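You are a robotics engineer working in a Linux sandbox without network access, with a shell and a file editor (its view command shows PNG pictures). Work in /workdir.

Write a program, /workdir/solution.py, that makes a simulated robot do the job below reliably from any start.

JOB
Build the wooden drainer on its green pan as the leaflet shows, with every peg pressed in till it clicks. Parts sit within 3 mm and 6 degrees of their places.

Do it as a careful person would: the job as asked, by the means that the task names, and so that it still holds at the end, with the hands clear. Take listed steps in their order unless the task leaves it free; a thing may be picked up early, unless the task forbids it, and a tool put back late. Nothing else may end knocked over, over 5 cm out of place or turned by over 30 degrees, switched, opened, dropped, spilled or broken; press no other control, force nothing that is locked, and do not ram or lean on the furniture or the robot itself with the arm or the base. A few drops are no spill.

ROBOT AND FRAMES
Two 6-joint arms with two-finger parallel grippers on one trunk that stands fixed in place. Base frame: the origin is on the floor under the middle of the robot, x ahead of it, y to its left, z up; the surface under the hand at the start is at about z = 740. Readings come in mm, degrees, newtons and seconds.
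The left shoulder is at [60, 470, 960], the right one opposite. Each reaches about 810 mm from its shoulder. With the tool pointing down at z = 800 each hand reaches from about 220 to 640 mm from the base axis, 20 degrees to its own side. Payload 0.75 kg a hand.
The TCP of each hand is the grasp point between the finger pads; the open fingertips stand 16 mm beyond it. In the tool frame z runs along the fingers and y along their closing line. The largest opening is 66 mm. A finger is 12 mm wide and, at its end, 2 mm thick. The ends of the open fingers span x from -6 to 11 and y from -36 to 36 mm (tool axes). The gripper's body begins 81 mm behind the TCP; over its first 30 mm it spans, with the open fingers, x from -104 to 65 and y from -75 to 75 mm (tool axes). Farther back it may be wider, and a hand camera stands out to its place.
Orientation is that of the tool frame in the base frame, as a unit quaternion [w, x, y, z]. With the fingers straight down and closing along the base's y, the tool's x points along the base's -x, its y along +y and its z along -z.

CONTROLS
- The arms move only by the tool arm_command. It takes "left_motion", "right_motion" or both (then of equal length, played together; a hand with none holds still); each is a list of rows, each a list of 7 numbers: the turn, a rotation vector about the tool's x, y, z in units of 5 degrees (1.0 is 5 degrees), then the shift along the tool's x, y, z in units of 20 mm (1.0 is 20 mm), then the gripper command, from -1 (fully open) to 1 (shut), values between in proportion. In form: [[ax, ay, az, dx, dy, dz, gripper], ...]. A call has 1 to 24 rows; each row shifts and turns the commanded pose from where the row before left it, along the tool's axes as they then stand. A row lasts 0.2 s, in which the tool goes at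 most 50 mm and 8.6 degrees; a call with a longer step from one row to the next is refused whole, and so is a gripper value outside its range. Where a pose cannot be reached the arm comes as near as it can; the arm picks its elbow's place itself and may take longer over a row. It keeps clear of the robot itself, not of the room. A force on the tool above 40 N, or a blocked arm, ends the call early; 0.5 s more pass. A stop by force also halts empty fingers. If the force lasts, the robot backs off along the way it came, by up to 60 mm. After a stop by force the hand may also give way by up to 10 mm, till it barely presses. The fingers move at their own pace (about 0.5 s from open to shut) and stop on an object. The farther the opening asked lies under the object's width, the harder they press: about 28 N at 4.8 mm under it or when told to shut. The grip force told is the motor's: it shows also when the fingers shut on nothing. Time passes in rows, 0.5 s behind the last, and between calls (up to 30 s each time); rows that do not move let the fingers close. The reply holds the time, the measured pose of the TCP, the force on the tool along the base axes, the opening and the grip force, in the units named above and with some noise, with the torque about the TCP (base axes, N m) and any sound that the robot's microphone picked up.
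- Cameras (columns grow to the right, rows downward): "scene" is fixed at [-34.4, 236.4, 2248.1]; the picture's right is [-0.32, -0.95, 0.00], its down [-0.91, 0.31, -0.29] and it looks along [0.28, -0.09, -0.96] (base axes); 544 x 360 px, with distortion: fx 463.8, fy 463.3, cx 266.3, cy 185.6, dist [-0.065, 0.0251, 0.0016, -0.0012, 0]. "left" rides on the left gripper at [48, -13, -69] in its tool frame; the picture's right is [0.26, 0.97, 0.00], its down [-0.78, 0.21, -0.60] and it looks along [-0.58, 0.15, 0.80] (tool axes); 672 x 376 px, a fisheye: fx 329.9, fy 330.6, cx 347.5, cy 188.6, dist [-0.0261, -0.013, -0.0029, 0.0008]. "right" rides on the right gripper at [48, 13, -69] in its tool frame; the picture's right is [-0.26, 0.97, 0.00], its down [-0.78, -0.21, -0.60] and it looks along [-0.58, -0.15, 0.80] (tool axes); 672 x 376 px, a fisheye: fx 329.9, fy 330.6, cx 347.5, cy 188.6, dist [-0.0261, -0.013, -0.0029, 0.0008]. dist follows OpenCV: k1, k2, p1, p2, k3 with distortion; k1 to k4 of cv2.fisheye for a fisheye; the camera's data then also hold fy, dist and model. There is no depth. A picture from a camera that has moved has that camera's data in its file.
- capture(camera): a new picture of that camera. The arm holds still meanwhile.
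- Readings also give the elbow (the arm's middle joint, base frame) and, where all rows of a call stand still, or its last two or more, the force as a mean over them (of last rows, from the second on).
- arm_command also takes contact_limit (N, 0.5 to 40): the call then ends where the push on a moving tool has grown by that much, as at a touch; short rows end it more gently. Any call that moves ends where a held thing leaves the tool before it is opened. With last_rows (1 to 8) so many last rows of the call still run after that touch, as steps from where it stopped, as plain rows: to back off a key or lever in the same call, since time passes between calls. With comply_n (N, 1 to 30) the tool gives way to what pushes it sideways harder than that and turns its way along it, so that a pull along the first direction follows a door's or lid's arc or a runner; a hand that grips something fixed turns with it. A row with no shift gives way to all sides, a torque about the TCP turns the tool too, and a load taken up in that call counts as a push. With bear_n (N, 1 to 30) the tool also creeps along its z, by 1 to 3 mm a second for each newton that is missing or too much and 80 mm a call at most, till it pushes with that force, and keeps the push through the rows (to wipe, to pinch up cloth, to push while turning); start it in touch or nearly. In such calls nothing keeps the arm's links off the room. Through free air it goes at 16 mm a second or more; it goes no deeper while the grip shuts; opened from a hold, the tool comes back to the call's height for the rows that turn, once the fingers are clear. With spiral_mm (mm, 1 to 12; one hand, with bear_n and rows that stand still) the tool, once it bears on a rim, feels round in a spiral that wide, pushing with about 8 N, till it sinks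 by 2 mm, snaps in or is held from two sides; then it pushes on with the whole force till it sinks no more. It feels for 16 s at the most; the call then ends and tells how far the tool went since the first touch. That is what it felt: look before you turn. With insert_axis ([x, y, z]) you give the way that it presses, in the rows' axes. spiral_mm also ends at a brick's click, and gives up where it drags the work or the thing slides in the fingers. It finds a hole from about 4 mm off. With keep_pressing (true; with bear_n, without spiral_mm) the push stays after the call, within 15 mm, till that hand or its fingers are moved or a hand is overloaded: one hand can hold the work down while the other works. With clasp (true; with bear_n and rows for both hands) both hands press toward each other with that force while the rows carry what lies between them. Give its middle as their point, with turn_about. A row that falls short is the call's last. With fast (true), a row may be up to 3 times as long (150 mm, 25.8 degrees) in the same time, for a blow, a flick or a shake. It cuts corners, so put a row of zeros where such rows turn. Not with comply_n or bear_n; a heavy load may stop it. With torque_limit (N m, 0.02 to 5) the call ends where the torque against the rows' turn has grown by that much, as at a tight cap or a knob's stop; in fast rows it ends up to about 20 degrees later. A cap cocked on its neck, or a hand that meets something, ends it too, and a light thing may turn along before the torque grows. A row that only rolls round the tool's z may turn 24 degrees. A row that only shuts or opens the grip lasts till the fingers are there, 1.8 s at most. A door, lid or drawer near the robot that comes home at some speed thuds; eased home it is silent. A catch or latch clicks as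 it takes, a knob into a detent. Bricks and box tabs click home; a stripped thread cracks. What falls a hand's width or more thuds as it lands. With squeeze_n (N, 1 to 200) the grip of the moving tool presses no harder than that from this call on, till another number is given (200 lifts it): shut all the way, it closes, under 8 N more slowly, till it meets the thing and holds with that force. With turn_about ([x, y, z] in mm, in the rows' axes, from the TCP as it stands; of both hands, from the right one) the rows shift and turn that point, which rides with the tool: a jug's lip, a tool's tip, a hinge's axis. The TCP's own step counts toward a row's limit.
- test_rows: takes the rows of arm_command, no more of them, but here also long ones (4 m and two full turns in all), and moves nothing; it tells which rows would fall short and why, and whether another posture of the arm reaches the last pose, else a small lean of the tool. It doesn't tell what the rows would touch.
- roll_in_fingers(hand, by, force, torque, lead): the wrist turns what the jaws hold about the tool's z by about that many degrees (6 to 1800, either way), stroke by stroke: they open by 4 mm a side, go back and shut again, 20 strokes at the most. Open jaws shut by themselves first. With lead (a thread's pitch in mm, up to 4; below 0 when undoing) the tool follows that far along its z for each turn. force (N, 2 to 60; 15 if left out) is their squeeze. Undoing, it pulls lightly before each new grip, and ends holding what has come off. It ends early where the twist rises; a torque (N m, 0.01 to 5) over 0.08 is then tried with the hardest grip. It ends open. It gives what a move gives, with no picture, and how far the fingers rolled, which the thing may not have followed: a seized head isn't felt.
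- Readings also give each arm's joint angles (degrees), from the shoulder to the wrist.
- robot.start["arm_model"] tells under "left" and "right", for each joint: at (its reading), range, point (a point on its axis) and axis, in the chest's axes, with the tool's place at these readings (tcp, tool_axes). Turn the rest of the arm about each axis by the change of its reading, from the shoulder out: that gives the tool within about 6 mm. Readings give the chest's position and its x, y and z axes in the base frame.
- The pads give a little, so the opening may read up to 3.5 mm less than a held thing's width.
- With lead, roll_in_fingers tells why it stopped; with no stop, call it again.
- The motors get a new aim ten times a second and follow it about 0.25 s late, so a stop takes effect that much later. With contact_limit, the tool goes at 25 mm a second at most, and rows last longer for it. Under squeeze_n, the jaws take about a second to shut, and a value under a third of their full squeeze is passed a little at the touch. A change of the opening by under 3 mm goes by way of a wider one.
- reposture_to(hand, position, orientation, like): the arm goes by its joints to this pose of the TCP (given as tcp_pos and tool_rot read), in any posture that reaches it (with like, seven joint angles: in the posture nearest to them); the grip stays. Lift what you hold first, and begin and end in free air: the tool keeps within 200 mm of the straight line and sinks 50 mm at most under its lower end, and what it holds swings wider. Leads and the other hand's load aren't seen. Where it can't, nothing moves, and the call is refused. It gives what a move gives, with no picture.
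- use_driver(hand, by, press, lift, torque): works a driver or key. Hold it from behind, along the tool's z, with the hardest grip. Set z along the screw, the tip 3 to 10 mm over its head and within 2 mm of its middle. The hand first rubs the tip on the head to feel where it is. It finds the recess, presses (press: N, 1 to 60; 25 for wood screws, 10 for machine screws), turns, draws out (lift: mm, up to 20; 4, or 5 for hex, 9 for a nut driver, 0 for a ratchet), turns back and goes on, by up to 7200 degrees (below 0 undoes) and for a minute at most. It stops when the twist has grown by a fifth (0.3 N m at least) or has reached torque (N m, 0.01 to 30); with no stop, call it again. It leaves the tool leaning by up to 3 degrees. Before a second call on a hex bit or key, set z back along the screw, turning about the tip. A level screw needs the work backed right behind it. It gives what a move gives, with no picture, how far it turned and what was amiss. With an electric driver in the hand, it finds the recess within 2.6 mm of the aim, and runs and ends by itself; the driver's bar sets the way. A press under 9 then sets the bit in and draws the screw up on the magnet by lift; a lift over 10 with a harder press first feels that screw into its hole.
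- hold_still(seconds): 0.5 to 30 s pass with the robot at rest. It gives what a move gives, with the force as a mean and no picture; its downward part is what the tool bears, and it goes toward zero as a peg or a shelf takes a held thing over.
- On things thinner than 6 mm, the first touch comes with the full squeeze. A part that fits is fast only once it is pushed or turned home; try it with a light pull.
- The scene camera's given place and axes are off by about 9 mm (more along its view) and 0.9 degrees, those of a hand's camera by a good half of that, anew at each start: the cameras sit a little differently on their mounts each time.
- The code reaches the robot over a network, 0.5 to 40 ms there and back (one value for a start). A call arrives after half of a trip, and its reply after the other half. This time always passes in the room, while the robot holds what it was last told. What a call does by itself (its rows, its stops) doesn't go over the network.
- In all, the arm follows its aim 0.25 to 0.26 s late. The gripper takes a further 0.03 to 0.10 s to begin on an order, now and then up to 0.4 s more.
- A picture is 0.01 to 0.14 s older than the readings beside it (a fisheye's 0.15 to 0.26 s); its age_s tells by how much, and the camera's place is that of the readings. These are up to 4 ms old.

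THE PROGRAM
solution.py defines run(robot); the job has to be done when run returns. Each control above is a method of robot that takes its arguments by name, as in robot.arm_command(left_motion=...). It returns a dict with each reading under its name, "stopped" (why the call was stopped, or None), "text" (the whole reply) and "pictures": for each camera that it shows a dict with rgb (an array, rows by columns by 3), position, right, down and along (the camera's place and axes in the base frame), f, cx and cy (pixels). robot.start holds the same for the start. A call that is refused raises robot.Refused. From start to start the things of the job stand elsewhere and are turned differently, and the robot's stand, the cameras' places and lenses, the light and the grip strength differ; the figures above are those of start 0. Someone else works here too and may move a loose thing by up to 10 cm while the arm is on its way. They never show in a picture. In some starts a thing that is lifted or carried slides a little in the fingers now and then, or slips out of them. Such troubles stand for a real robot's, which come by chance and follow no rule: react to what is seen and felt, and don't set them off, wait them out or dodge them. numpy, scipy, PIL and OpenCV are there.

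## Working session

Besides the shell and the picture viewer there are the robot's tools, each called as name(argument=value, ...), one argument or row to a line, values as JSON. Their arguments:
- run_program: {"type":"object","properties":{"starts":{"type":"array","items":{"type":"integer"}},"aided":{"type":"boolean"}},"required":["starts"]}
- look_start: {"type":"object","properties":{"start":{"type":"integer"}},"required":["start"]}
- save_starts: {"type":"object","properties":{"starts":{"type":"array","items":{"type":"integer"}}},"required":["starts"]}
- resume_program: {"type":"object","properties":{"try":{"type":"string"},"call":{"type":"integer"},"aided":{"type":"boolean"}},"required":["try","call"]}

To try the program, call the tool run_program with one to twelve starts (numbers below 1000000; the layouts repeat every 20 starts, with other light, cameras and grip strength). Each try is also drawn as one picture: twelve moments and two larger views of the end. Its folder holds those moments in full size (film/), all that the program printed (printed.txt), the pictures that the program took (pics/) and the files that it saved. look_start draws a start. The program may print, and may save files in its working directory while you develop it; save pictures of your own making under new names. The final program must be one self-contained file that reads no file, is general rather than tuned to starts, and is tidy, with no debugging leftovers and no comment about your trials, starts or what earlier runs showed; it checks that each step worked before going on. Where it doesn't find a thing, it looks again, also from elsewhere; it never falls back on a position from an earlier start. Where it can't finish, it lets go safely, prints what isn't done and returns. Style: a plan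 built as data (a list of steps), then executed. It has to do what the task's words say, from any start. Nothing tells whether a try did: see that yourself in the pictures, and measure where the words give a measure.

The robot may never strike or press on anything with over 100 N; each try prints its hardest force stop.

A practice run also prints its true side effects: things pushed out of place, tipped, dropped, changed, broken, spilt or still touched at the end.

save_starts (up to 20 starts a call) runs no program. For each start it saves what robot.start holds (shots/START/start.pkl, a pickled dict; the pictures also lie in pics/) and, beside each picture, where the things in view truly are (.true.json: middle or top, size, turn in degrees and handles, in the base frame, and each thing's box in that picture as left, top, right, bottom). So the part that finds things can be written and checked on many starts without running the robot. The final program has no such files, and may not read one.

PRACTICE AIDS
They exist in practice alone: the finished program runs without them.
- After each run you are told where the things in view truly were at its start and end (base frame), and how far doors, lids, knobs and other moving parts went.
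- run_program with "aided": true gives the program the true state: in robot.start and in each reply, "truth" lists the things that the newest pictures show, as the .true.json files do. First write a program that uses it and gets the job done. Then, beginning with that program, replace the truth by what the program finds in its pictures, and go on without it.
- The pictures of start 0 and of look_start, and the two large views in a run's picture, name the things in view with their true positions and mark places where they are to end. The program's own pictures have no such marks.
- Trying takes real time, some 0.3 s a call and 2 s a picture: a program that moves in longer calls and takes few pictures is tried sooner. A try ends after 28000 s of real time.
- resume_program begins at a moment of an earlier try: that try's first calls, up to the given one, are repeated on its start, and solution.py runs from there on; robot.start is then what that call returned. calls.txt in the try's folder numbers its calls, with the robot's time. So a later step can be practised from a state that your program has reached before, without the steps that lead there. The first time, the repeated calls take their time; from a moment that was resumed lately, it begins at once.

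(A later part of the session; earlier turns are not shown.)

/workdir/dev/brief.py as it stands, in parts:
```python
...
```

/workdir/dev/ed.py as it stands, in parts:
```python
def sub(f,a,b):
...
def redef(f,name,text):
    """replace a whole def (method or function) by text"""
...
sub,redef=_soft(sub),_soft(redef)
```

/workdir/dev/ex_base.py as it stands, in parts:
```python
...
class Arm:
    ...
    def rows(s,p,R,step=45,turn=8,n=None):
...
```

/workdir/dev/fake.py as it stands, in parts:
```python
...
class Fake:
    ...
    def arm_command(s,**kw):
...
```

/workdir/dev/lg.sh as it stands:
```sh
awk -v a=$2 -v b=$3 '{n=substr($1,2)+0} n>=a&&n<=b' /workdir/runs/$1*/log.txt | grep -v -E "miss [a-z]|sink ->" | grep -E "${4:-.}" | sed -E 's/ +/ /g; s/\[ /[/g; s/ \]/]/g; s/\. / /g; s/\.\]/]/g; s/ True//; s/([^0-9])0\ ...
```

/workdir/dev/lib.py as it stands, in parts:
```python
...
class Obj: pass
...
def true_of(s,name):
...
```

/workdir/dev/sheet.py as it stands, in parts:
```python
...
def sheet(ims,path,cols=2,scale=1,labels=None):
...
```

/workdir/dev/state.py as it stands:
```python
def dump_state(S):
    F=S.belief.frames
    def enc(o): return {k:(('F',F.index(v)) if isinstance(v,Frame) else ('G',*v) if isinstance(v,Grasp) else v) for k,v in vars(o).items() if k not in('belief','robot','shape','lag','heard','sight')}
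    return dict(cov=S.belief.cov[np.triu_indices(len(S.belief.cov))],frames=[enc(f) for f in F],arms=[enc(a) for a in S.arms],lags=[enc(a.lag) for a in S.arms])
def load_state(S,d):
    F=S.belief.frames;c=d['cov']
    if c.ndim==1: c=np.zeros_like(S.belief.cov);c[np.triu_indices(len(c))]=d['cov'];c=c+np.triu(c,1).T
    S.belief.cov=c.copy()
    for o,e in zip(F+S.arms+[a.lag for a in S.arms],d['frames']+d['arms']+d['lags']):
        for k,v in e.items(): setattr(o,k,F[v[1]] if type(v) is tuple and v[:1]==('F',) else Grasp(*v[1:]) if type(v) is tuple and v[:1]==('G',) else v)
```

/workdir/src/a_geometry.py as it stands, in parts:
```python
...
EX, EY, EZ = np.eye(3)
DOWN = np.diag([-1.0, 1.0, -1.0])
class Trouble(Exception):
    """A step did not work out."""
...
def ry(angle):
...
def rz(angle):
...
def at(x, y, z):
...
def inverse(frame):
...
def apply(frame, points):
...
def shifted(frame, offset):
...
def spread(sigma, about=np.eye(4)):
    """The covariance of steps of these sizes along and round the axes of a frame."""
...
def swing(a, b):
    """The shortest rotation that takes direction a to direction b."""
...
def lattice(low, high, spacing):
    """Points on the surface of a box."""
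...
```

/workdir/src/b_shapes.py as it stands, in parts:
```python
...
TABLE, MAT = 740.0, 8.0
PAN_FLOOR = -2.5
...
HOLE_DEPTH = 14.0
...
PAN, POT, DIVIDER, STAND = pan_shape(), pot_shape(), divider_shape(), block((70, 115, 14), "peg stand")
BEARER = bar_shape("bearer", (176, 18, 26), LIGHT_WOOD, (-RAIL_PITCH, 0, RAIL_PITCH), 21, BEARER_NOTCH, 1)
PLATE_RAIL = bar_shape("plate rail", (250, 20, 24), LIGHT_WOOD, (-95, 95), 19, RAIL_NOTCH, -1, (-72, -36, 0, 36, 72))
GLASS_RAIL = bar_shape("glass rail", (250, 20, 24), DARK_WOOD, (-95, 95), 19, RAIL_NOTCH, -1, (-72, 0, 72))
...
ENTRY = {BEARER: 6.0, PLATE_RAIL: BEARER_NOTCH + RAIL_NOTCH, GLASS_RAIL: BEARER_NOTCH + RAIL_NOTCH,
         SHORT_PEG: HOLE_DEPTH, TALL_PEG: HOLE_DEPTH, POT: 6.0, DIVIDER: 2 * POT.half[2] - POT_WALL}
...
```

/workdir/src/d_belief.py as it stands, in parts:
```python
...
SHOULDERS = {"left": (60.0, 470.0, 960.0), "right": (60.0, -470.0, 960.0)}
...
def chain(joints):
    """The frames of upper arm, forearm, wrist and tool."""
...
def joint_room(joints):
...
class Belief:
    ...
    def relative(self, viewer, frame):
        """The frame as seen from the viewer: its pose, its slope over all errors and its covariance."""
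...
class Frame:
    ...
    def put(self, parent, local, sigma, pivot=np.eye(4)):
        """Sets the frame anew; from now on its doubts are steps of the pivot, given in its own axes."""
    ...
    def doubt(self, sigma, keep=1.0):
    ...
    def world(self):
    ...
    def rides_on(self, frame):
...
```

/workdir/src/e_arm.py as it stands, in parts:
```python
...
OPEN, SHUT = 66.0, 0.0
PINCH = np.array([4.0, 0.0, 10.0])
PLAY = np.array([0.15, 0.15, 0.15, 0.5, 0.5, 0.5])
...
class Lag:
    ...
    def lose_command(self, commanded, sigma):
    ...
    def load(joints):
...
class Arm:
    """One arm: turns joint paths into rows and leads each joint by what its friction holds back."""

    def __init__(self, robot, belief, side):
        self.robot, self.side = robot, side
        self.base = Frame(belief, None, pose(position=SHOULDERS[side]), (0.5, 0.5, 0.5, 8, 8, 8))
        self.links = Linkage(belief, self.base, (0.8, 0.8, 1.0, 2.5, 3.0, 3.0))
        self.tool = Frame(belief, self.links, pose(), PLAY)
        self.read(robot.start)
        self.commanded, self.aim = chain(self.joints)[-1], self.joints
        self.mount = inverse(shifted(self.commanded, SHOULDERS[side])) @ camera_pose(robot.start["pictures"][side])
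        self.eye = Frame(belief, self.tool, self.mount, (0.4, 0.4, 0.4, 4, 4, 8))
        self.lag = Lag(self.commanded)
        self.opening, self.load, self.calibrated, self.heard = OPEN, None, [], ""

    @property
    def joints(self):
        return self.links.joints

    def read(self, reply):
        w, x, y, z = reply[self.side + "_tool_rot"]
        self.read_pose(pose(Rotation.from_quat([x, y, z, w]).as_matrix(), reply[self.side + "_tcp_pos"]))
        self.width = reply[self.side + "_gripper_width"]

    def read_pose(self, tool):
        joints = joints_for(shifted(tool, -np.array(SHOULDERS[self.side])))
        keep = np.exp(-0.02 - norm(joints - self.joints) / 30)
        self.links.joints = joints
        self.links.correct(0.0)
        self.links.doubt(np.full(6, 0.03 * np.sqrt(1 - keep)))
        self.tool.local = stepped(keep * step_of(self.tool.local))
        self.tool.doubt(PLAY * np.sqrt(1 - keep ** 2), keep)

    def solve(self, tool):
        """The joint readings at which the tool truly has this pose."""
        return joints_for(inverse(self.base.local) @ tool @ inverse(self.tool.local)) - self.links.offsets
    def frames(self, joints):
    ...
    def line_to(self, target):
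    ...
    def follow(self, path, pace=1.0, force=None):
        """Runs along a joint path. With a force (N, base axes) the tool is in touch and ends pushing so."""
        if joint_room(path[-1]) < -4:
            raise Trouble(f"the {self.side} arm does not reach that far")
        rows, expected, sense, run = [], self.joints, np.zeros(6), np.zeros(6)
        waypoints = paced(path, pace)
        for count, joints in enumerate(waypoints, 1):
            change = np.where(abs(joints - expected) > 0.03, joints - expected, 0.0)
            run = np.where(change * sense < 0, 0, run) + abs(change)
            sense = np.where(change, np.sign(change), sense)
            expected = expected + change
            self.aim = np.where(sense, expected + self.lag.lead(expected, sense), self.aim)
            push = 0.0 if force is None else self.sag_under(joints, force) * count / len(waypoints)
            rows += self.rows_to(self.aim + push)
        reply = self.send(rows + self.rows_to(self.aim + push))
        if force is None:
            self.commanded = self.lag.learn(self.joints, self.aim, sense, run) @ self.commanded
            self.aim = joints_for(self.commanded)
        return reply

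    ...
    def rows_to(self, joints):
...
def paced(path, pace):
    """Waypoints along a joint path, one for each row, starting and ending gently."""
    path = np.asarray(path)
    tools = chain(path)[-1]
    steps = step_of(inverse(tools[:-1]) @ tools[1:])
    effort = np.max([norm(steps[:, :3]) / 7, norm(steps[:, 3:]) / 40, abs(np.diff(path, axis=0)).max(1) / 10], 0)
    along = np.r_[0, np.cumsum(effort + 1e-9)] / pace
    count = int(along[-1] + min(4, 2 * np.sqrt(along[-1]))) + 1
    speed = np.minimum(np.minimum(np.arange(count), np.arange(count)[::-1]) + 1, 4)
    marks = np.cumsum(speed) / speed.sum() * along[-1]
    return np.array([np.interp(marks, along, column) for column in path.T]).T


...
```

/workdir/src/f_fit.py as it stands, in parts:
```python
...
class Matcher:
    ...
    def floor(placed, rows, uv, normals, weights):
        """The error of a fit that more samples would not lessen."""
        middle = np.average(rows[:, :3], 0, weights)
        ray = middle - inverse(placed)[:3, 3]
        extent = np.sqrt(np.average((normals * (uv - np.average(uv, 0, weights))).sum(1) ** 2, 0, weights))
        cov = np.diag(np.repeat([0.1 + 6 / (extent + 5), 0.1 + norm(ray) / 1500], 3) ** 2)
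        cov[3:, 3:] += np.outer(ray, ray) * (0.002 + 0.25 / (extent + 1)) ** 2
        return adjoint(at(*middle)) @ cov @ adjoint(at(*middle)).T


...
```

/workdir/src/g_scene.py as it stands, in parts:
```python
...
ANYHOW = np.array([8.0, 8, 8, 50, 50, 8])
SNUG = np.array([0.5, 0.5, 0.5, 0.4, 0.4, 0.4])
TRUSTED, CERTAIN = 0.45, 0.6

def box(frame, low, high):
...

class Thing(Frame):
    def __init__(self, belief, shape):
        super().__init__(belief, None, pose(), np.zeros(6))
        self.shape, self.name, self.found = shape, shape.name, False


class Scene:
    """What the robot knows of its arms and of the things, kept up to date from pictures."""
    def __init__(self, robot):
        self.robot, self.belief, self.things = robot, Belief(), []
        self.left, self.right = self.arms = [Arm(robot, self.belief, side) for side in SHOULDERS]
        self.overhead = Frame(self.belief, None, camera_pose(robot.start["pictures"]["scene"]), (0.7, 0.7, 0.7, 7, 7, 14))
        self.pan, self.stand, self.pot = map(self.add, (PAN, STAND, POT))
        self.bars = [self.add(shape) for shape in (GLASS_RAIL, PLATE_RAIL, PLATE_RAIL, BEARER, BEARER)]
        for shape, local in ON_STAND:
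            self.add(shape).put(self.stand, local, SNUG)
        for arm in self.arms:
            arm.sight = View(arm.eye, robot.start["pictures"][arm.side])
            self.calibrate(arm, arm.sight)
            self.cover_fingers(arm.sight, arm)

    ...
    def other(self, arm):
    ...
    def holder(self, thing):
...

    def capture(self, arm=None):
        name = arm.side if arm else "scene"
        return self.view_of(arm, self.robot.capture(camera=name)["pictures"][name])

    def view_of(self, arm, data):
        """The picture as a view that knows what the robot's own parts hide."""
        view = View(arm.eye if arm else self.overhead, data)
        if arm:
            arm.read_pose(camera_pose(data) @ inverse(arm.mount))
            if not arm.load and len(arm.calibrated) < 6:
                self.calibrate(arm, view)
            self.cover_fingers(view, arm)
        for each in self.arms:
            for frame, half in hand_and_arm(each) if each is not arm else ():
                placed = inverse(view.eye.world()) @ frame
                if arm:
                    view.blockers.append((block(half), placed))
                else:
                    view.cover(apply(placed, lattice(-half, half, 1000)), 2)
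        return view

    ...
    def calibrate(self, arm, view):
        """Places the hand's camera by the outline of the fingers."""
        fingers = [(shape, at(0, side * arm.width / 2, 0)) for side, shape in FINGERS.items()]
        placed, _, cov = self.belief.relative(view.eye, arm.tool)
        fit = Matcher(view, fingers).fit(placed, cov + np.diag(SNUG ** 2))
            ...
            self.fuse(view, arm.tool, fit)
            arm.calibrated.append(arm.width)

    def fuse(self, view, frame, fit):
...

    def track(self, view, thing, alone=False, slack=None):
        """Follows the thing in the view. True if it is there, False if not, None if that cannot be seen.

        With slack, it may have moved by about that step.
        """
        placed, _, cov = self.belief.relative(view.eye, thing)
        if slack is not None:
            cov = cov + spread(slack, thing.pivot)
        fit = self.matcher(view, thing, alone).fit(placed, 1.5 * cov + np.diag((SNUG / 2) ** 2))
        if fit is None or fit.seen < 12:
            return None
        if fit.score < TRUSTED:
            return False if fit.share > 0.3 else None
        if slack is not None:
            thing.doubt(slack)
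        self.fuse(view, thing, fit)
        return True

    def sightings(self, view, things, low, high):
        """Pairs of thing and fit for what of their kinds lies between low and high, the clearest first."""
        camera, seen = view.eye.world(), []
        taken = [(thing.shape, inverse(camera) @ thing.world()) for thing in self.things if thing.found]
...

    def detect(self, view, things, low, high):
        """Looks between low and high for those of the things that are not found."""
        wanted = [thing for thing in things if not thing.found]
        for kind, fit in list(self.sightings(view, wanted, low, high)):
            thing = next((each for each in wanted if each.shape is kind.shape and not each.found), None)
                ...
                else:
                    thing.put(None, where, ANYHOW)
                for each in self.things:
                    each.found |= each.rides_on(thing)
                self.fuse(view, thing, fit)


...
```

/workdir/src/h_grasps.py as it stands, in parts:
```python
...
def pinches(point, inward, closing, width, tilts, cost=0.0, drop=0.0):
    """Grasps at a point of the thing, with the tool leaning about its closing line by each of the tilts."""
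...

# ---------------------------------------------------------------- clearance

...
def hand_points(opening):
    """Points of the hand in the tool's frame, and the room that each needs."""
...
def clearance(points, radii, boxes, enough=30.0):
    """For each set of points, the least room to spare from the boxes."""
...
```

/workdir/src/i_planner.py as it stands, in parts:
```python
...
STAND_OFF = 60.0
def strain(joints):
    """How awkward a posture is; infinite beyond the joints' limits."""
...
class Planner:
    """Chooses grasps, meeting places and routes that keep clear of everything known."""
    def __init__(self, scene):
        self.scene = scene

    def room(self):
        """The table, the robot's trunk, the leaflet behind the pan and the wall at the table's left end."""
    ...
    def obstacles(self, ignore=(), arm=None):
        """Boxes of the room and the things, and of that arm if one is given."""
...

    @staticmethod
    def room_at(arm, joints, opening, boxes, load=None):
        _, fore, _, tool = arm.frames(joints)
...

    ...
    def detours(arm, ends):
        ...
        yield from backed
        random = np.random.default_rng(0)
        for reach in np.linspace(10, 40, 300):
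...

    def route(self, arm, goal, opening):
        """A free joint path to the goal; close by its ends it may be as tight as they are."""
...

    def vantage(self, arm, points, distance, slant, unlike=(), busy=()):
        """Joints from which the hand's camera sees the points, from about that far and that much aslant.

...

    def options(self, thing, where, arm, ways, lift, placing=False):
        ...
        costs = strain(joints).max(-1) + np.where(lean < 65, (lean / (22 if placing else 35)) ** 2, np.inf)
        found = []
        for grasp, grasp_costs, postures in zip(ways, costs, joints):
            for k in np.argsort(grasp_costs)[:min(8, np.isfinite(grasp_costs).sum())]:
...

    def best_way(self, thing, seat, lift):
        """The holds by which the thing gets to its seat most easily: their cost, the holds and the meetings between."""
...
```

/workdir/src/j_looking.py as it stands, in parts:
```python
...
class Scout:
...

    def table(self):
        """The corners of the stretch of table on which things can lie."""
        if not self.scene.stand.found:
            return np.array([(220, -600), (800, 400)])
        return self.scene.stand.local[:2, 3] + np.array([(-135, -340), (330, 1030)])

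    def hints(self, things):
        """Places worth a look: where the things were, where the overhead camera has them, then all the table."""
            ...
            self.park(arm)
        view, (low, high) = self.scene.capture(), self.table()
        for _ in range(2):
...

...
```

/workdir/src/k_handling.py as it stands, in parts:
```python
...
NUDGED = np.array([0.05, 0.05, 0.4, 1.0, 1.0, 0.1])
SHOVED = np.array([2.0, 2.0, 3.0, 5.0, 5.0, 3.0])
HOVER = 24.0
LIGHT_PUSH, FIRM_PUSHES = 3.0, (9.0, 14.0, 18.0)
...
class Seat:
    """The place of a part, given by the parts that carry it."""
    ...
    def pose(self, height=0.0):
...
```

```bash
cd /workdir && tail -22 runs/015_start0/log.txt | cut -c1-260 | head -14; tail -4 runs/015_start0/calls.txt | cut -c1-600; cat dev/lib.py dev/ov.py dev/smoke.py
```

```text
                                   ~~^^^^^^^^^^^^
  File "solution.py", line 1817, in f
    log(_n,*map(_nm,a),f't={DBG.t:.0f}');r=old(s,*a,**k)
                                           ~~~^^^^^^^^^^
  File "solution.py", line 1620, in seize
    self.go(arm, arm.solve(target(STAND_OFF)), OPEN)
    ~~~~~~~^^^^^^^^^^^^^^^^^^^^^^^^^^^^^^^^^^^^^^^^^
  File "solution.py", line 1485, in go
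    arm.follow(self.planner.route(arm, joints.clip(JOINT_LOW, JOINT_HIGH), max(arm.opening, arm.width)))
    ~~~~~~~~~~^^^^^^^^^^^^^^^^^^^^^^^^^^^^^^^^^^^^^^^^^^^^^^^^^^^^^^^^^^^^^^^^^^^^^^^^^^^^^^^^^^^^^^^^^^
  File "solution.py", line 1785, in <lambda>
    setattr(cls,name,lambda *a,**k:fn(old,*a,**k))
                                   ~~^^^^^^^^^^^^
  File "solution.py", line 1802, in _follow
713 924.3 s capture
714 928.9 s arm_command
715 929.8 s arm_command
716 931.3 s arm_command
import sys,pickle,json,time,glob,os; sys.path.insert(0,'/workdir/dev')
for _f in sorted(glob.glob('/workdir/src/*.py')): exec(compile(open(_f).read(),_f,'exec'))
from sheet import sheet
np.set_printoptions(suppress=True,precision=2,linewidth=200)
exec(open('/workdir/dev/drawing.py').read())
def unpack(r):
    r=dict(r);r['pictures']={k:dict(p,rgb=cv2.imdecode(p['rgb'],1)) for k,p in r['pictures'].items()};return r
class Obj: pass
def survey(s):
    L=pickle.load(open(f'/workdir/data/survey{s}.pkl','rb'));r=Obj();r.start=unpack(L[0][1]);return r,L[1:18]
def truths(s):
    seen={}
    for c in ['scene','left','right']:
        for t in json.load(open(f'/workdir/shots/{s%20}/pics/000_{c}.true.json'))['things']: seen[(t['name'],tuple(t['centre']))]=t
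    return list(seen.values())
KEY={'pan':'pan','bearer':'bearer','plate rail':'plate rail','glass rail':'glass rail','pot':'cutlery','divider':'divider'}
def true_of(s,name):
    T=truths(s)
    if name=='peg stand':
        c=[t for t in T if 'divider' in t['name']][0]['centre'];return [(np.array([c[0]-157,c[1]-62,748]),0,0)]
    return [(np.array(t['centre']),t['yaw']+90*(name in('bearer','pot')),t['tilt']) for t in T if KEY[name] in t['name']]
def survey_view(s,want):
    r,L=survey(s);S=Scene(r);k=-1
    for e in L:
        if e[0]=='move': getattr(S,e[1]).read(e[5]);continue
        k+=1;v=S.view_of(getattr(S,e[1],None),unpack(e[2])['pictures'][e[1]])
        if k==want: return S,v
def rundir(r): return sorted(glob.glob(f'/workdir/runs/{r}*'),key=len)[0]
def shots_of(r): return sorted(int(os.path.basename(f)[:-4]) for f in glob.glob(rundir(r)+'/ov/*.pkl'))
def shot(r,n,after=False):
    """scene and view at capture n (or the last one before it); after: belief as the program left it"""
    d=rundir(r);K=shots_of(r);n=max(k for k in K if k<=n)
    P=sorted([f for f in glob.glob(d+'/pics/*.png')],key=lambda f:int(os.path.basename(f).split('_')[0]))[-len(K):]
    rec=pickle.load(open(f'{d}/ov/{n}.pkl','rb'));st,side,data=rec[:3];data['rgb']=cv2.imread(P[K.index(n)])[:,:,::-1].copy()
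    ro=Obj();ro.start=pickle.load(open('/workdir/shots/0/start.pkl','rb'));S=Scene(ro);load_state(S,rec[3] if after and len(rec)>3 else st)
    for a in S.arms: a.calibrated=[0]*9
    v=S.view_of(getattr(S,side) if side else None,data);v.n=n;return S,v
exec(open('/workdir/dev/state.py').read())
# ov.py RUN n[r|b][@x,y,zoom] ...   r: raw, b: belief before the picture
exec(open('/workdir/dev/lib.py').read())
if os.path.exists('/workdir/view/a.png'): os.remove('/workdir/view/a.png')
R=sys.argv[1];L=[];I=[]
for n in sys.argv[2:]:
    if ':' in n: R,n=n.split(':')
    n,_,z=n.partition('@');x,y,sc=map(int,z.split(',')) if z else (336,188,1)
    S,v=shot(R,int(n.rstrip('rb')),not n.endswith('b'));L.append(v.n);im=overlay(S,v,sc=sc,mask=False,fits=[] if n.endswith('r') else None)
    if z: im=np.pad(im,((188,188),(224,224),(0,0)))[y*sc:y*sc+376,x*sc:x*sc+448]
    I.append(im)
sheet(I,'/workdir/view/a.png',min(1344//max(i.shape[1] for i in I),len(I)),1,L)
# runs solution.py for some calls against pictures of an old run
__name__='x';exec(open('/workdir/dev/fake.py').read());import runpy
class R(Fake):
    def capture(s,camera):
        s.calls+=1
        if s.calls>14: raise KeyboardInterrupt('smoke ok')
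        p=dict(s.start['pictures'][camera])
        if camera!='scene':
            c=s.T[camera]@inverse(s.T0[camera])@camera_pose(p);p.update(right=c[:3,0],down=c[:3,1],along=c[:3,2],position=c[:3,3])
        return {'pictures':{camera:p}}
r=R(10);r.T0=dict(r.T);os.chdir('/tmp');runpy.run_path('/workdir/solution.py')['run'](r)
```

```bash
cd /workdir && sh dev/lg.sh 015_start0 700 720 | tail -24; tail -c 900 runs/015_start0/printed.txt; ls runs/015_start0
```

```text
[706] mov r [450 106 835] err [.3 -2.2 -0] .9deg F [-0 -0 -9] [-12.9, -21.7, 10.0]
[707] trk L pan sc.72 n1423 sh.73 [.1 0 0 0 .2 -.2]
[707] trk L plate rail sc.75 n308 sh.77 [0 -0 -0 0 .1 -.1]
[707] trk L short peg sc.82 n19 sh.30 [.1 -1.3 -0 -.2 -.1 .2]
[708] trk R pan sc.74 n1026 sh.47 [-.1 .1 0 -.3 .5 -.1]
[708] trk R plate rail sc.78 n210 sh.45 [.2 -.1 .1 .4 .1 0]
[708] trk R short peg sc.86 n57 sh.50 [-0 -.1 0 -0 0 -.1]
[708] miss -> [.14 .41 -.18 1.44 -.57 .2]
[708] release right plate rail t=919
[710] mov r [449 108 864] err [-1.3 .1 -4.3] .7deg
[712] trk L pan sc.72 n1466 sh.76 [-0 -0 0 .1 .1 -.1]
[712] trk L plate rail sc.76 n309 sh.77 [-0 -.1 -0 0 0 .1]
[712] trk L short peg sc.72 n36 sh.57 [.5 .6 0 -.3 1 .1]
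[713] trk R pan sc.76 n1213 sh.56 [-.2 -0 -0 -.8 .1 .2]
[713] trk R plate rail sc.79 n120 sh.30 [.1 -0 .1 .1 -.1 0]
[713] trk R short peg sc.87 n69 sh.66 [-.5 .3 -0 -.2 -.2 .3]
[713] miss -> [.07 1.15 -.18 .41 .03 .64]
[714] mov l [222 465 1046] err [-.2 1 1.5] .7deg q [0 -41 128 0 93 -1]
[715] STEP 12 short peg
[715] pick short peg t=930
[715] seize right short peg 36.0 t=930
[716] say stops so far: 1, the hardest at 40 N | stopped in row 3 (right hand): the force on the tool passed its limit at 40 N (the readings are from 
[716] TROUBLE the right arm was stopped: stopped in row 3 (right hand): the force on the tool passed its limit at 40 N (the readings are from after th
[716] Traceback (most recent call last):
h>.Trouble: the right arm was stopped: stopped in row 3 (right hand): the force on the tool passed its limit at 40 N (the readings are from after the stop); the commanded pose is now the measured one

calls 716 sim 931s real 1101s cpu 107s
calls.txt
film
film.png
log.txt
moves.pkl
ov
pics
printed.txt
solution.py
state108.pkl
state155.pkl
state208.pkl
state255.pkl
state307.pkl
state350.pkl
state432.pkl
state484.pkl
state527.pkl
state578.pkl
state659.pkl
state715.pkl
```

```bash
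cd /workdir && cat > /tmp/t.py <<'E'
exec(open('/workdir/dev/lib.py').read())
ro=Obj();ro.start=pickle.load(open('/workdir/shots/0/start.pkl','rb'));S=Scene(ro);load_state(S,pickle.load(open('runs/015_start0/state715.pkl','rb')))
P=Planner(S);g,p1,p2,b1,b2=S.bars;t=S.things[12];seat=Seat(p1,at(72,0,12-HOLE_DEPTH+38))
w=P.best_way(t,seat.pose(),38);o=w.start;a=o.arm
goal=a.solve(shifted(t.world()@o.turned@inverse(o.grasp.hold),60*EZ))
path=P.route(a,goal,66);print(a.joints,goal)
W=paced(path,1);bx=P.obstacles([],S.left)
for q in W[:8]: print(q.round(1),a.frames(q)[-1][:3,3].round(),P.room_at(a,q,66,bx).round(1))
print([ (x.name,x.world()[:3,3].round()) for x in S.things[8:21] if not x.rides_on(S.stand)])
print(a.tool.world())
E
python /tmp/t.py; grep -h "F \[" runs/015_start*/log.txt | awk '{gsub(/[\[\],]/," "); print sqrt($(NF-2)^2+$(NF-1)^2+$NF^2)}' | sort -n | awk '{a[NR]=$1} END{print a[1],a[int(NR/2)],a[int(NR*.9)],a[NR]}'
```

```text
[58.54 60.   35.38 -6.39 52.88  4.11] [ 33.48  19.74 103.6   -2.71  83.01   3.21]
[58.6 58.2 37.5 -6.4 52.6  4.2] [446. 106. 874.] 19.4
[58.6 54.5 41.9 -6.5 51.9  4.3] [441. 100. 888.] 26.1
[58.7 49.  48.3 -6.6 51.   4.5] [433.  88. 910.] 30.0
[57.9 43.9 55.  -6.6 51.4  4.6] [428.  64. 920.] 30.0
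[55.8 41.8 59.2 -6.2 54.2  4.5] [434.  32. 910.] 30.0
[53.7 39.7 63.4 -5.9 56.9  4.4] [436.  -1. 901.] 30.0
[51.6 37.7 67.5 -5.6 59.6  4.2] [436. -34. 893.] 30.0
[49.5 35.6 71.7 -5.2 62.3  4.1] [434. -67. 886.] 30.0
[('short peg', array([462., 218., 801.])), ('short peg', array([460., 181., 801.])), ('short peg', array([456., 145., 801.])), ('short peg', array([452., 109., 802.])), ('tall peg', array([525., 211., 826.])), ('tall peg', array([518., 140., 826.])), ('tall peg', array([511.,  67., 825.]))]
[[ -0.48  -0.82   0.33 448.17]
 [ -0.69   0.58   0.44 108.74]
 [ -0.55  -0.01  -0.84 866.06]
 [  0.     0.     0.     1.  ]]
4.61519 12.2662 23.0367 32.9636
```

```bash
cd /workdir && cat > /tmp/t.py <<'E'
exec(open('/workdir/dev/lib.py').read())
import matplotlib
E
python /tmp/t.py 2>&1 | tail -1; cat > dev/plans.py <<'E'
exec(open('/workdir/dev/lib.py').read())
I=[]
for s in range(20):
    im=np.full((150,330,3),255,np.uint8);px=lambda p:np.round(np.c_[(850-p[:,1])/4.2,(800-p[:,0])/4.2]).astype(np.int32)
    for k,c in (('left',(255,150,150)),('right',(150,150,255))): cv2.circle(im,tuple(map(int,px(np.array([SHOULDERS[k]]))[0])),int(690/4.2),c)
    for n,sh,c in(('pan',PAN,(0,150,0)),('peg stand',STAND,(90,90,90)),('pot',POT,(200,0,200)),('bearer',BEARER,(230,150,0)),('plate rail',PLATE_RAIL,(200,0,0)),('glass rail',GLASS_RAIL,(0,0,0))):
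        for p,y,t in true_of(s,n): cv2.polylines(im,[px(apply(pose(rz(y),p),sh.half*[(1,1,0),(1,-1,0),(-1,-1,0),(-1,1,0)]))],True,c)
    a,b=true_of(s,'pan')[0][0],true_of(s,'peg stand')[0][0]
    cv2.putText(im,f'{a[0]:.0f},{a[1]:.0f} {b[0]:.0f},{b[1]:.0f}',(100,12),0,.4,(0,0,0));I.append(im)
sheet(I,'/workdir/view/a.png',4,1,list(range(20)))
E
python dev/plans.py
```

```text
ModuleNotFoundError: No module named 'matplotlib'
```

View /workdir/view/a.png

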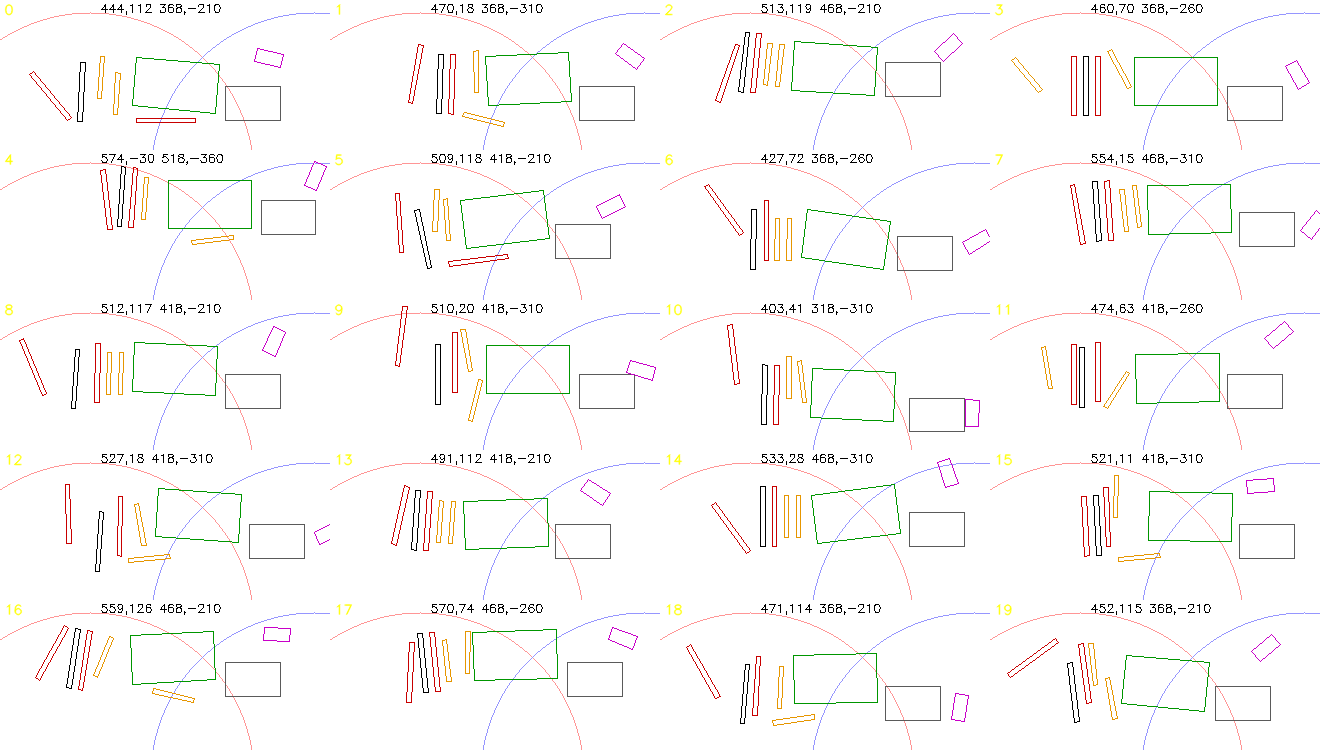

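```bash
cd /workdir && cp -r src bak/src2; cat runs/015_start*/log.txt | grep " trk " | sed -E 's/.* trk [LRS] //; s/ sc.*//' | sort | uniq -c | tr '\n' ';' | sed -E 's/ +/ /g'; echo; grep -h -E "trk . (pan|peg stand) False" runs/015_start*/log.txt | cut -c1-70 | head -8; python dev/brief.py 015_start10 | cut -c1-70 | sed -n '3,12p'; sh dev/lg.sh 015_start10 195 235 "mov|miss|aim" | head -24
```

```text
 1 bearer False; 98 bearer None; 404 bearer True; 62 divider True; 208 glass rail True; 9 pan None; 888 pan True; 75 peg stand True; 408 plate rail True; 2 pot False; 82 pot True; 1 short peg False; 354 short peg True; 226 tall peg True;
[63] 1 bearer: L aim[74]....... s0:-0.2, rel(-0.3 -0.1 0.1 -0.8 -0.5 0
[104] 2 plate rail: L aim[116]?.?.?.?.?.?.?.?.?. s12:?10.0, s2:?0.8, r
[156] 3 glass rail: L aim[167]?.?.?.?.?.?.?.?.?. s12:?10.6, s2:?0.8, r
[206] 4 plate rail: L aim[219]?.?.?.?.?. s12:?10.2, s2:?7.8,w?3.7, rel
[250] 5 tall peg: RLRL aim[307]...... s8:6.0,<heard: snap>-0.2, rel(-0
[337] 6 tall peg: R aim[350]..... s8:8.2,<heard: snap>0.9, rel(-0.3 0.
[377] 7 tall peg: R aim[389]......... s8:6.7,<heard: snap>0.1, rel(0.1
[428] 8 short peg: RLRL aim[487].... s8:5.5,<heard: snap>-0.9, rel(0.2
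[511] 9 short peg: R aim[524]....... s8:8.2,<heard: snap>0.8, rel(-0.4
[557] 10 short peg: R aim[568]......... s8:6.7,<heard: snap>0.5, rel(-
[196] miss -> [.05 .06 .23 -.03 .25 10.6]
[197] mov l [468 88 779] err [-.2 .7 -1.1] .4deg F [-0 -0 -3] [6.1, -5.7, 5.8]
[199] miss -> [.77 -.23 .17 -.53 -.23 .81]
[201] mov l [467 88 811] err [-.1 .6 3.6] .4deg
[204] miss -> [1.78 .13 .09 -.3 .48 .23]
[205] mov r [208 -471 1039] err [.4 1.2 -0] 1.0deg q [0 -41 128 0 92 -1]
[208] mov l [597 544 826] err [.3 -.1 -.3] .3deg q [8 46 63 1 72 1]
[210] mov l [597 544 793] err [-.2 -.2 .6] .3deg
[212] mov l [597 543 766] err [-.4 -1 -.9] .2deg
[215] mov l [597 544 797] err [-.3 .1 -3.8] .4deg
[217] mov l [344 56 820] err [1.4 -.9 .4] .3deg q [-56 39 77 2 65 36]
[219] mov r [442 -41 907] err [.6 -1.5 -2.8] .7deg q [31 38 81 69 60 119]
[219] aim right,left 20.5 t=271
[221] miss -> [.32 -.21 -.19 1.71 .58 41.49]
[222] mov l [340 59 807] err [-1.8 1.9 -1.8] .4deg
[224] miss -> [-.57 .18 -.35 -2.62 -2.76 29.63]
[225] mov l [342 58 803] err [-.2 1 .3] .4deg
[227] miss -> [-.32 .41 -.35 -1.85 -.49 25.04]
[228] mov l [343 56 801] err [.8 -.8 1.1] .3deg
[230] miss -> [.13 -.22 .26 .34 .57 23.11]
[231] mov l [343 56 800] err [.5 -.8 .6] .1deg
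[233] miss -> [-.11 -.12 -.12 .14 .03 22.07]
[234] mov l [342 60 788] err [-.1 2.3 -2] .6deg F [-0 -0 -3] [.1, 1.5, 4.7]
```

```bash
cd /workdir && cat > /tmp/e1.py <<'E'
exec(open('/workdir/dev/ed.py').read())
# ---- arm
sub('e','''    def __init__(self, robot, belief, side):
        self.robot, self.side = robot, side
''','''    def __init__(self, robot, readings, belief, side):
        self.robot, self.readings, self.side = robot, readings, side
''')
sub('e','''        self.opening, self.load, self.calibrated, self.heard = OPEN, None, [], ""
''','''        self.opening, self.load, self.grasp, self.gripped = OPEN, None, None, 0.0
        self.sight, self.calibrations, self.heard = None, 0, ""
''')
redef('e','read','''
    @property
    def width(self):
        return self.readings[self.side + "_gripper_width"]

    def slipped(self):
        return self.load is not None and self.width < min(0.6 * self.gripped, self.gripped - 0.8)

    def read(self, reply):
        self.readings.update(reply)
        w, x, y, z = reply[self.side + "_tool_rot"]
        self.read_pose(pose(Rotation.from_quat([x, y, z, w]).as_matrix(), reply[self.side + "_tcp_pos"]))
''')
sub('e','reply = self.send(rows + self.rows_to(self.aim + push))','reply = self.send(rows + self.rows_to(self.aim + push), force is not None)')
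redef('e','send','''
    def send(self, rows, in_touch=False):
        for first in range(0, len(rows), 24):
            reply = self.robot.arm_command(**{self.side + "_motion": rows[first:first + 24]})
            self.read(reply)
            self.heard += reply["text"]
            if reply["stopped"]:
                self.commanded, self.aim = chain(self.joints)[-1], self.joints
                self.lag.lose_command(self.commanded, (0.5, 0.5, 0.5, 4, 4, 4))
                break
        if self.slipped():
            raise Trouble(f"the {self.load.name} has slipped out of the {self.side} hand")
        if reply["stopped"] and not in_touch:
            raise Trouble(f"the {self.side} arm was {reply['stopped']}")
        return reply
''')
sub('e','''    """Waypoints along a joint path, one for each row, starting and ending gently."""''','''    """Waypoints along a joint path, one for each row; slower at its ends and where the arm is stretched."""''')
sub('e','''    along = np.r_[0, np.cumsum(effort + 1e-9)] / pace''','''    slowness = np.maximum(1 / pace, np.interp(path[1:, 2], (35, 60), (3.5, 1)))
    along = np.r_[0, np.cumsum(effort * slowness + 1e-9)]''')
# ---- fit
sub('f','''    @staticmethod
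    def floor(placed, rows''','''    def floor(self, placed, rows''')
sub('f','''        cov[3:, 3:] += np.outer(ray, ray) * (0.002 + 0.25 / (extent + 1)) ** 2''','''        edge_error = 1.2 if self.bodies[0][0].round else 0.25
        cov[3:, 3:] += np.outer(ray, ray) * (0.002 + edge_error / (extent + 1)) ** 2''')
# ---- scene
sub('g','''        self.left, self.right = self.arms = [Arm(robot, self.belief, side) for side in SHOULDERS]''','''        readings = {}
        self.left, self.right = self.arms = [Arm(robot, readings, self.belief, side) for side in SHOULDERS]''')
sub('g','len(arm.calibrated) < 6','arm.calibrations < 6')
sub('g','arm.calibrated.append(arm.width)','arm.calibrations += 1')
sub('g','''        self.shape, self.name, self.found = shape, shape.name, False
''','''        self.shape, self.name, self.found = shape, shape.name, False
        self.haunts, self.maybe_reversed = [], False
''')
sub('g','''class Thing(Frame):
''','''class Thing(Frame):
    """A part of the kit. Its haunts are pairs of parent and pose into which it may drop."""

''')
sub('g','''    def capture(self, arm=None):''','''    def lose(self, thing):
        for each in self.things:
            each.found &= not each.rides_on(thing)

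    def capture(self, arm=None):''')
redef('g','track','''
    def track(self, view, thing, alone=False, slack=None):
        """Follows the thing in the view. True if it is there, False if not, None if that cannot be seen.

        With slack, it may have moved by about that step.
        """
        placed, _, cov = self.belief.relative(view.eye, thing)
        matcher, cov = self.matcher(view, thing, alone), 1.5 * cov + np.diag((SNUG / 2) ** 2)
        fit = matcher.fit(placed, cov)
        if fit is None or fit.seen < 12:
            return None
        if slack is not None and fit.share > 0.2 and fit.score < (0.8 if self.holder(thing) else CERTAIN):
            moved = matcher.fit(placed, cov + 1.5 * spread(slack, thing.pivot))
            if moved and moved.seen > 0.7 * fit.seen and moved.score > max(TRUSTED, fit.score) + 0.1:
                thing.doubt(slack)
                fit = moved
        if fit.score < TRUSTED:
            return False if fit.share > 0.3 else None
        self.fuse(view, thing, fit)
        return True
''')
sub('g','''                    thing.put(None, where, ANYHOW)
''','''                    thing.put(None, where, ANYHOW)
                    thing.maybe_reversed = thing.shape.round
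''')
sub('g','''        wanted = [thing for thing in things if not thing.found]
''','''        for thing in things:
            thing.found = thing.found or self.in_haunt(view, thing)
        wanted = [thing for thing in things if not thing.found]
''')
sub('g','''    def detect(self, view, things, low, high):''','''    def in_haunt(self, view, thing):
        matcher = self.matcher(view, thing)
        for parent, local in thing.haunts:
            fit = matcher.fit(inverse(view.eye.world()) @ parent.world() @ local, np.diag(SHOVED ** 2))
            if fit and fit.score > CERTAIN + 0.1 and fit.share > 0.5:
                thing.put(parent, local, SHOVED)
                self.fuse(view, thing, fit)
                return True
        return False

    def detect(self, view, things, low, high):''')
sub('g','''TRUSTED, CERTAIN''','''SHOVED = np.array([2.0, 2.0, 3.0, 5.0, 5.0, 3.0])
TRUSTED, CERTAIN''')
# ---- grasps
sub('h','''# ---------------------------------------------------------------- clearance''','''def presses(shape):
    """The ways to set the nearly shut fingertips on the top of a thing."""
    return pinches((0, 0, shape.half[2] + 6), -EZ, EX, 4.0, range(-35, 36, 5))


# ---------------------------------------------------------------- clearance''')
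# ---- planner
sub('i','''        self.scene = scene

    def room''','''        self.scene, self.setbacks = scene, 0

    def dice(self):
        """Chance that falls the same way each time, and another way after each setback."""
        return np.random.default_rng(self.setbacks)

    def room''')
s=open('/workdir/src/i_planner.py').read().replace('np.random.default_rng(0)','self.dice()');open('/workdir/src/i_planner.py','w').write(s)
sub('i','''        found = []
        for grasp, grasp_costs''','''        costs += self.dice().uniform(0, min(self.setbacks, 3), costs.shape)
        found = []
        for grasp, grasp_costs''')
sub('i','''    def vantage(self''','''    def way_out(self, arm):
        """The straight move, up or back along the fingers, that frees a hand; None if it is free."""
        boxes, tool = self.obstacles([arm.load], self.scene.other(arm)), arm.tool.world()
        if self.room_at(arm, arm.joints, arm.width, boxes, arm.load) > 20:
            return None
        lengths = (40, 20) if not arm.load else (30 + ENTRY[arm.load.shape], 40, 20)
        offers = []
        for length, way in itertools.product(lengths, (EZ, -tool[:3, 2])):
            path = arm.line_to(shifted(tool, length * way))
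            room = self.room_at(arm, path, arm.width, boxes, arm.load)
            if joint_room(path[-1]) > -2:
                offers.append((3 * room.min() + room[-1] + (way is EZ), path))
        return max(offers, key=lambda offer: offer[0], default=(0, None))[1]

    def vantage(self''')
s=open('/workdir/src/i_planner.py').read()+'''
    def room_to_draw(self):
        """How far the pan can be drawn toward the robot before it meets a thing or the table's edge."""
        pan, stand = self.scene.pan, self.scene.stand
        boxes = [box(thing.world(), -thing.shape.half, thing.shape.half) for thing in self.scene.things if not thing.rides_on(pan)]
        pulls = np.arange(0, 130, 5)
        points = apply(shifted(pan.world(), -np.outer(pulls, self.near_wall()[:3, 0])), lattice(-PAN.half, PAN.half, 15))
        room = clearance(points, 0, boxes)
        free = (room > min(10, room[0] - 1)) & (points[..., 0].min(1) > self.scene.table()[0, 0] + 5)
        return pulls[np.logical_and.accumulate(free)].max(initial=0)

    def near_wall(self):
        """A frame in the pan's wall toward the robot, with x pointing into the pan."""
        pan = self.scene.pan.world()
        side = np.sign(pan[0, 1])
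        return pan @ pose(rz(90 * side), (-10, -99.5 * side, PAN_FLOOR + 1.5))

    def shove(self, distance):
        """The arm, and its tool's pose at the near wall, for sliding the pan that far away with both fingertips."""
        pan, wall, offers = self.scene.pan, self.near_wall(), []
        moved = [thing for thing in self.scene.things if thing.rides_on(pan)]
        for arm, lean, roll in itertools.product(self.scene.arms, (20, 30, 40, 50) if distance > 0 else (-10, 0, 8), (0, 180)):
            touch = pose(ry(-lean) @ DOWN @ rz(roll), -6 * np.sign(distance) * EX) @ at(*-FINGERTIP)
            joints = arm.solve(wall @ pose(position=[(0, 0, 40), (0, 0, 0), (distance, 0, 0), (distance, 0, 40)]) @ touch)
            room = min(self.room_at(arm, joints[:2], OPEN, self.obstacles([pan])).min(),
                       self.room_at(arm, joints[2:], OPEN, self.obstacles(moved)).min())
            if room > 0 and np.isfinite(strain(joints).max()):
                offers.append((strain(joints).max() + abs(lean) / 40, arm, touch))
        if not offers:
            raise Trouble("no hand gets at the pan's wall")
        return min(offers, key=lambda offer: offer[0])[1:]

    def free_spot(self, arm):
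        """A pose of the tool at which its load just touches the table, clear of the other things."""
        load, dice = arm.load, self.dice()
        spots = np.c_[dice.uniform(*self.scene.table() + [(90, 100), (-90, -100)], (400, 2)), np.zeros(400)]
        upright = rz(dice.uniform(0, 360, 400)) @ swing(load.world()[:3, 2], EZ) @ load.world()[:3, :3]
        tools = np.vstack([pose(upright, spots) @ inverse(load.local), pose(rz(dice.uniform(0, 360, 400)) @ DOWN, spots)])
        points = np.vstack([apply(load.local, lattice(-load.shape.half, load.shape.half, 1000)), hand_points(arm.width)[0]])
        tools = shifted(tools, np.outer(TABLE + 2 - apply(tools, points)[..., 2].min(1), EZ))
        boxes = self.obstacles([load])[1:]
        for tool in tools[joint_room(arm.solve(shifted(tools, STAND_OFF * EZ))) > 10]:
            if self.room_at(arm, arm.solve(tool), OPEN, boxes, load) > 12:
                return tool
        raise Trouble(f"no place is free for the {load.name}")
'''
open('/workdir/src/i_planner.py','w').write(s)
sub('e','PINCH = np.array([4.0, 0.0, 10.0])','PINCH, FINGERTIP = np.array([(4.0, 0.0, 10.0), (4.0, 0.0, 16.0)])')
redef('j','table','')
sub('g','''    def lose(self, thing):''','''    def table(self):
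        """The corners of the stretch of table on which things can lie."""
        if not self.stand.local[:3, 3].any():
            return np.array([(220, -600), (800, 400)])
        return self.stand.local[:2, 3] + np.array([(-135, -340), (330, 1030)])

    def lose(self, thing):''')
s=open('/workdir/src/j_looking.py').read().replace('self.table()','self.scene.table()');open('/workdir/src/j_looking.py','w').write(s)
E
python /tmp/e1.py; sed -i 's/a.calibrated=\[0\]\*9/a.calibrations=9/' dev/lib.py; sed -i "s/'heard','sight')/'heard','sight','readings','haunts')/; s/for k,v in e.items(): setattr/for k,v in e.items():\n            if k=='width': o.readings[o.side+'_gripper_width']=v\n            else: setattr/; s/arms=\[enc(a) for a in S.arms\]/arms=[dict(enc(a),width=a.width) for a in S.arms]/" dev/state.py; cat dev/state.py | tail -5; sh dev/lg.sh 015_start6 0 76 "find|saw|study|TROU" | cut -c1-75 | awk '{printf "%s; ", $0}' | cut -c1-3500
```

```text
    S.belief.cov=c.copy()
    for o,e in zip(F+S.arms+[a.lag for a in S.arms],d['frames']+d['arms']+d['lags']):
        for k,v in e.items():
            if k=='width': o.readings[o.side+'_gripper_width']=v
            else: setattr(o,k,F[v[1]] if type(v) is tuple and v[:1]==('F',) else Grasp(*v[1:]) if type(v) is tuple and v[:1]==('G',) else v)
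[0] find peg stand t=0; [3] saw peg stand sc.77 sh.99 [405 -267 748] -1 2; [5] saw peg stand sc.76 sh.93 [364 -264 741] 3 2; [5] study right peg stand 2.0 t=12; [9] find pan t=17; [11] saw pan sc.75 sh1.00 [468 69 747] -98 3; [11] saw pan sc.74 sh1.00 [456 63 761] -98 3; [13] saw pan sc.72 sh.84 [440 89 742] -101 5; [13] study left pan 3.0 t=26; [19] study right pan 2.0 t=37; [24] find pot t=50; [26] saw pot sc.49 sh1.00 [664 -44 788] 90 2; [28] saw pot sc.53 sh1.00 [650 -31 786] 86 7; [32] saw pot sc.49 sh1.00 [664 -44 788] 90 2; [36] saw pot sc.55 sh1.00 [651 -31 783] 86 6; [40] saw pot sc.49 sh.86 [656 18 778] 91 2; [44] saw pot sc.65 sh1.00 [420 -482 777] 120 0; [44] find glass rail,plate rail,plate rail,bearer,bearer t=112; [46] saw bearer sc.74 sh1.00 [473 363 758] 0 1; [46] saw bearer sc.68 sh1.00 [557 557 755] 35 0; [46] saw bearer sc.68 sh1.00 [476 312 754] 179 89; [46] saw bearer sc.52 sh1.00 [473 413 753] 0 90; [48] saw plate rail sc.85 sh.91 [467 406 765] 179 2; [48] saw bearer sc.81 sh.91 [429 359 766] 179 1; [48] saw bearer sc.78 sh1.00 [428 309 764] 179 1; [48] saw plate rail sc.60 sh1.00 [607 594 753] 36 91; [51] saw plate rail sc.79 sh.94 [554 584 763] 35 2; [75] saw glass rail sc.84 sh1.00 [430 457 766] 179 1; 
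```

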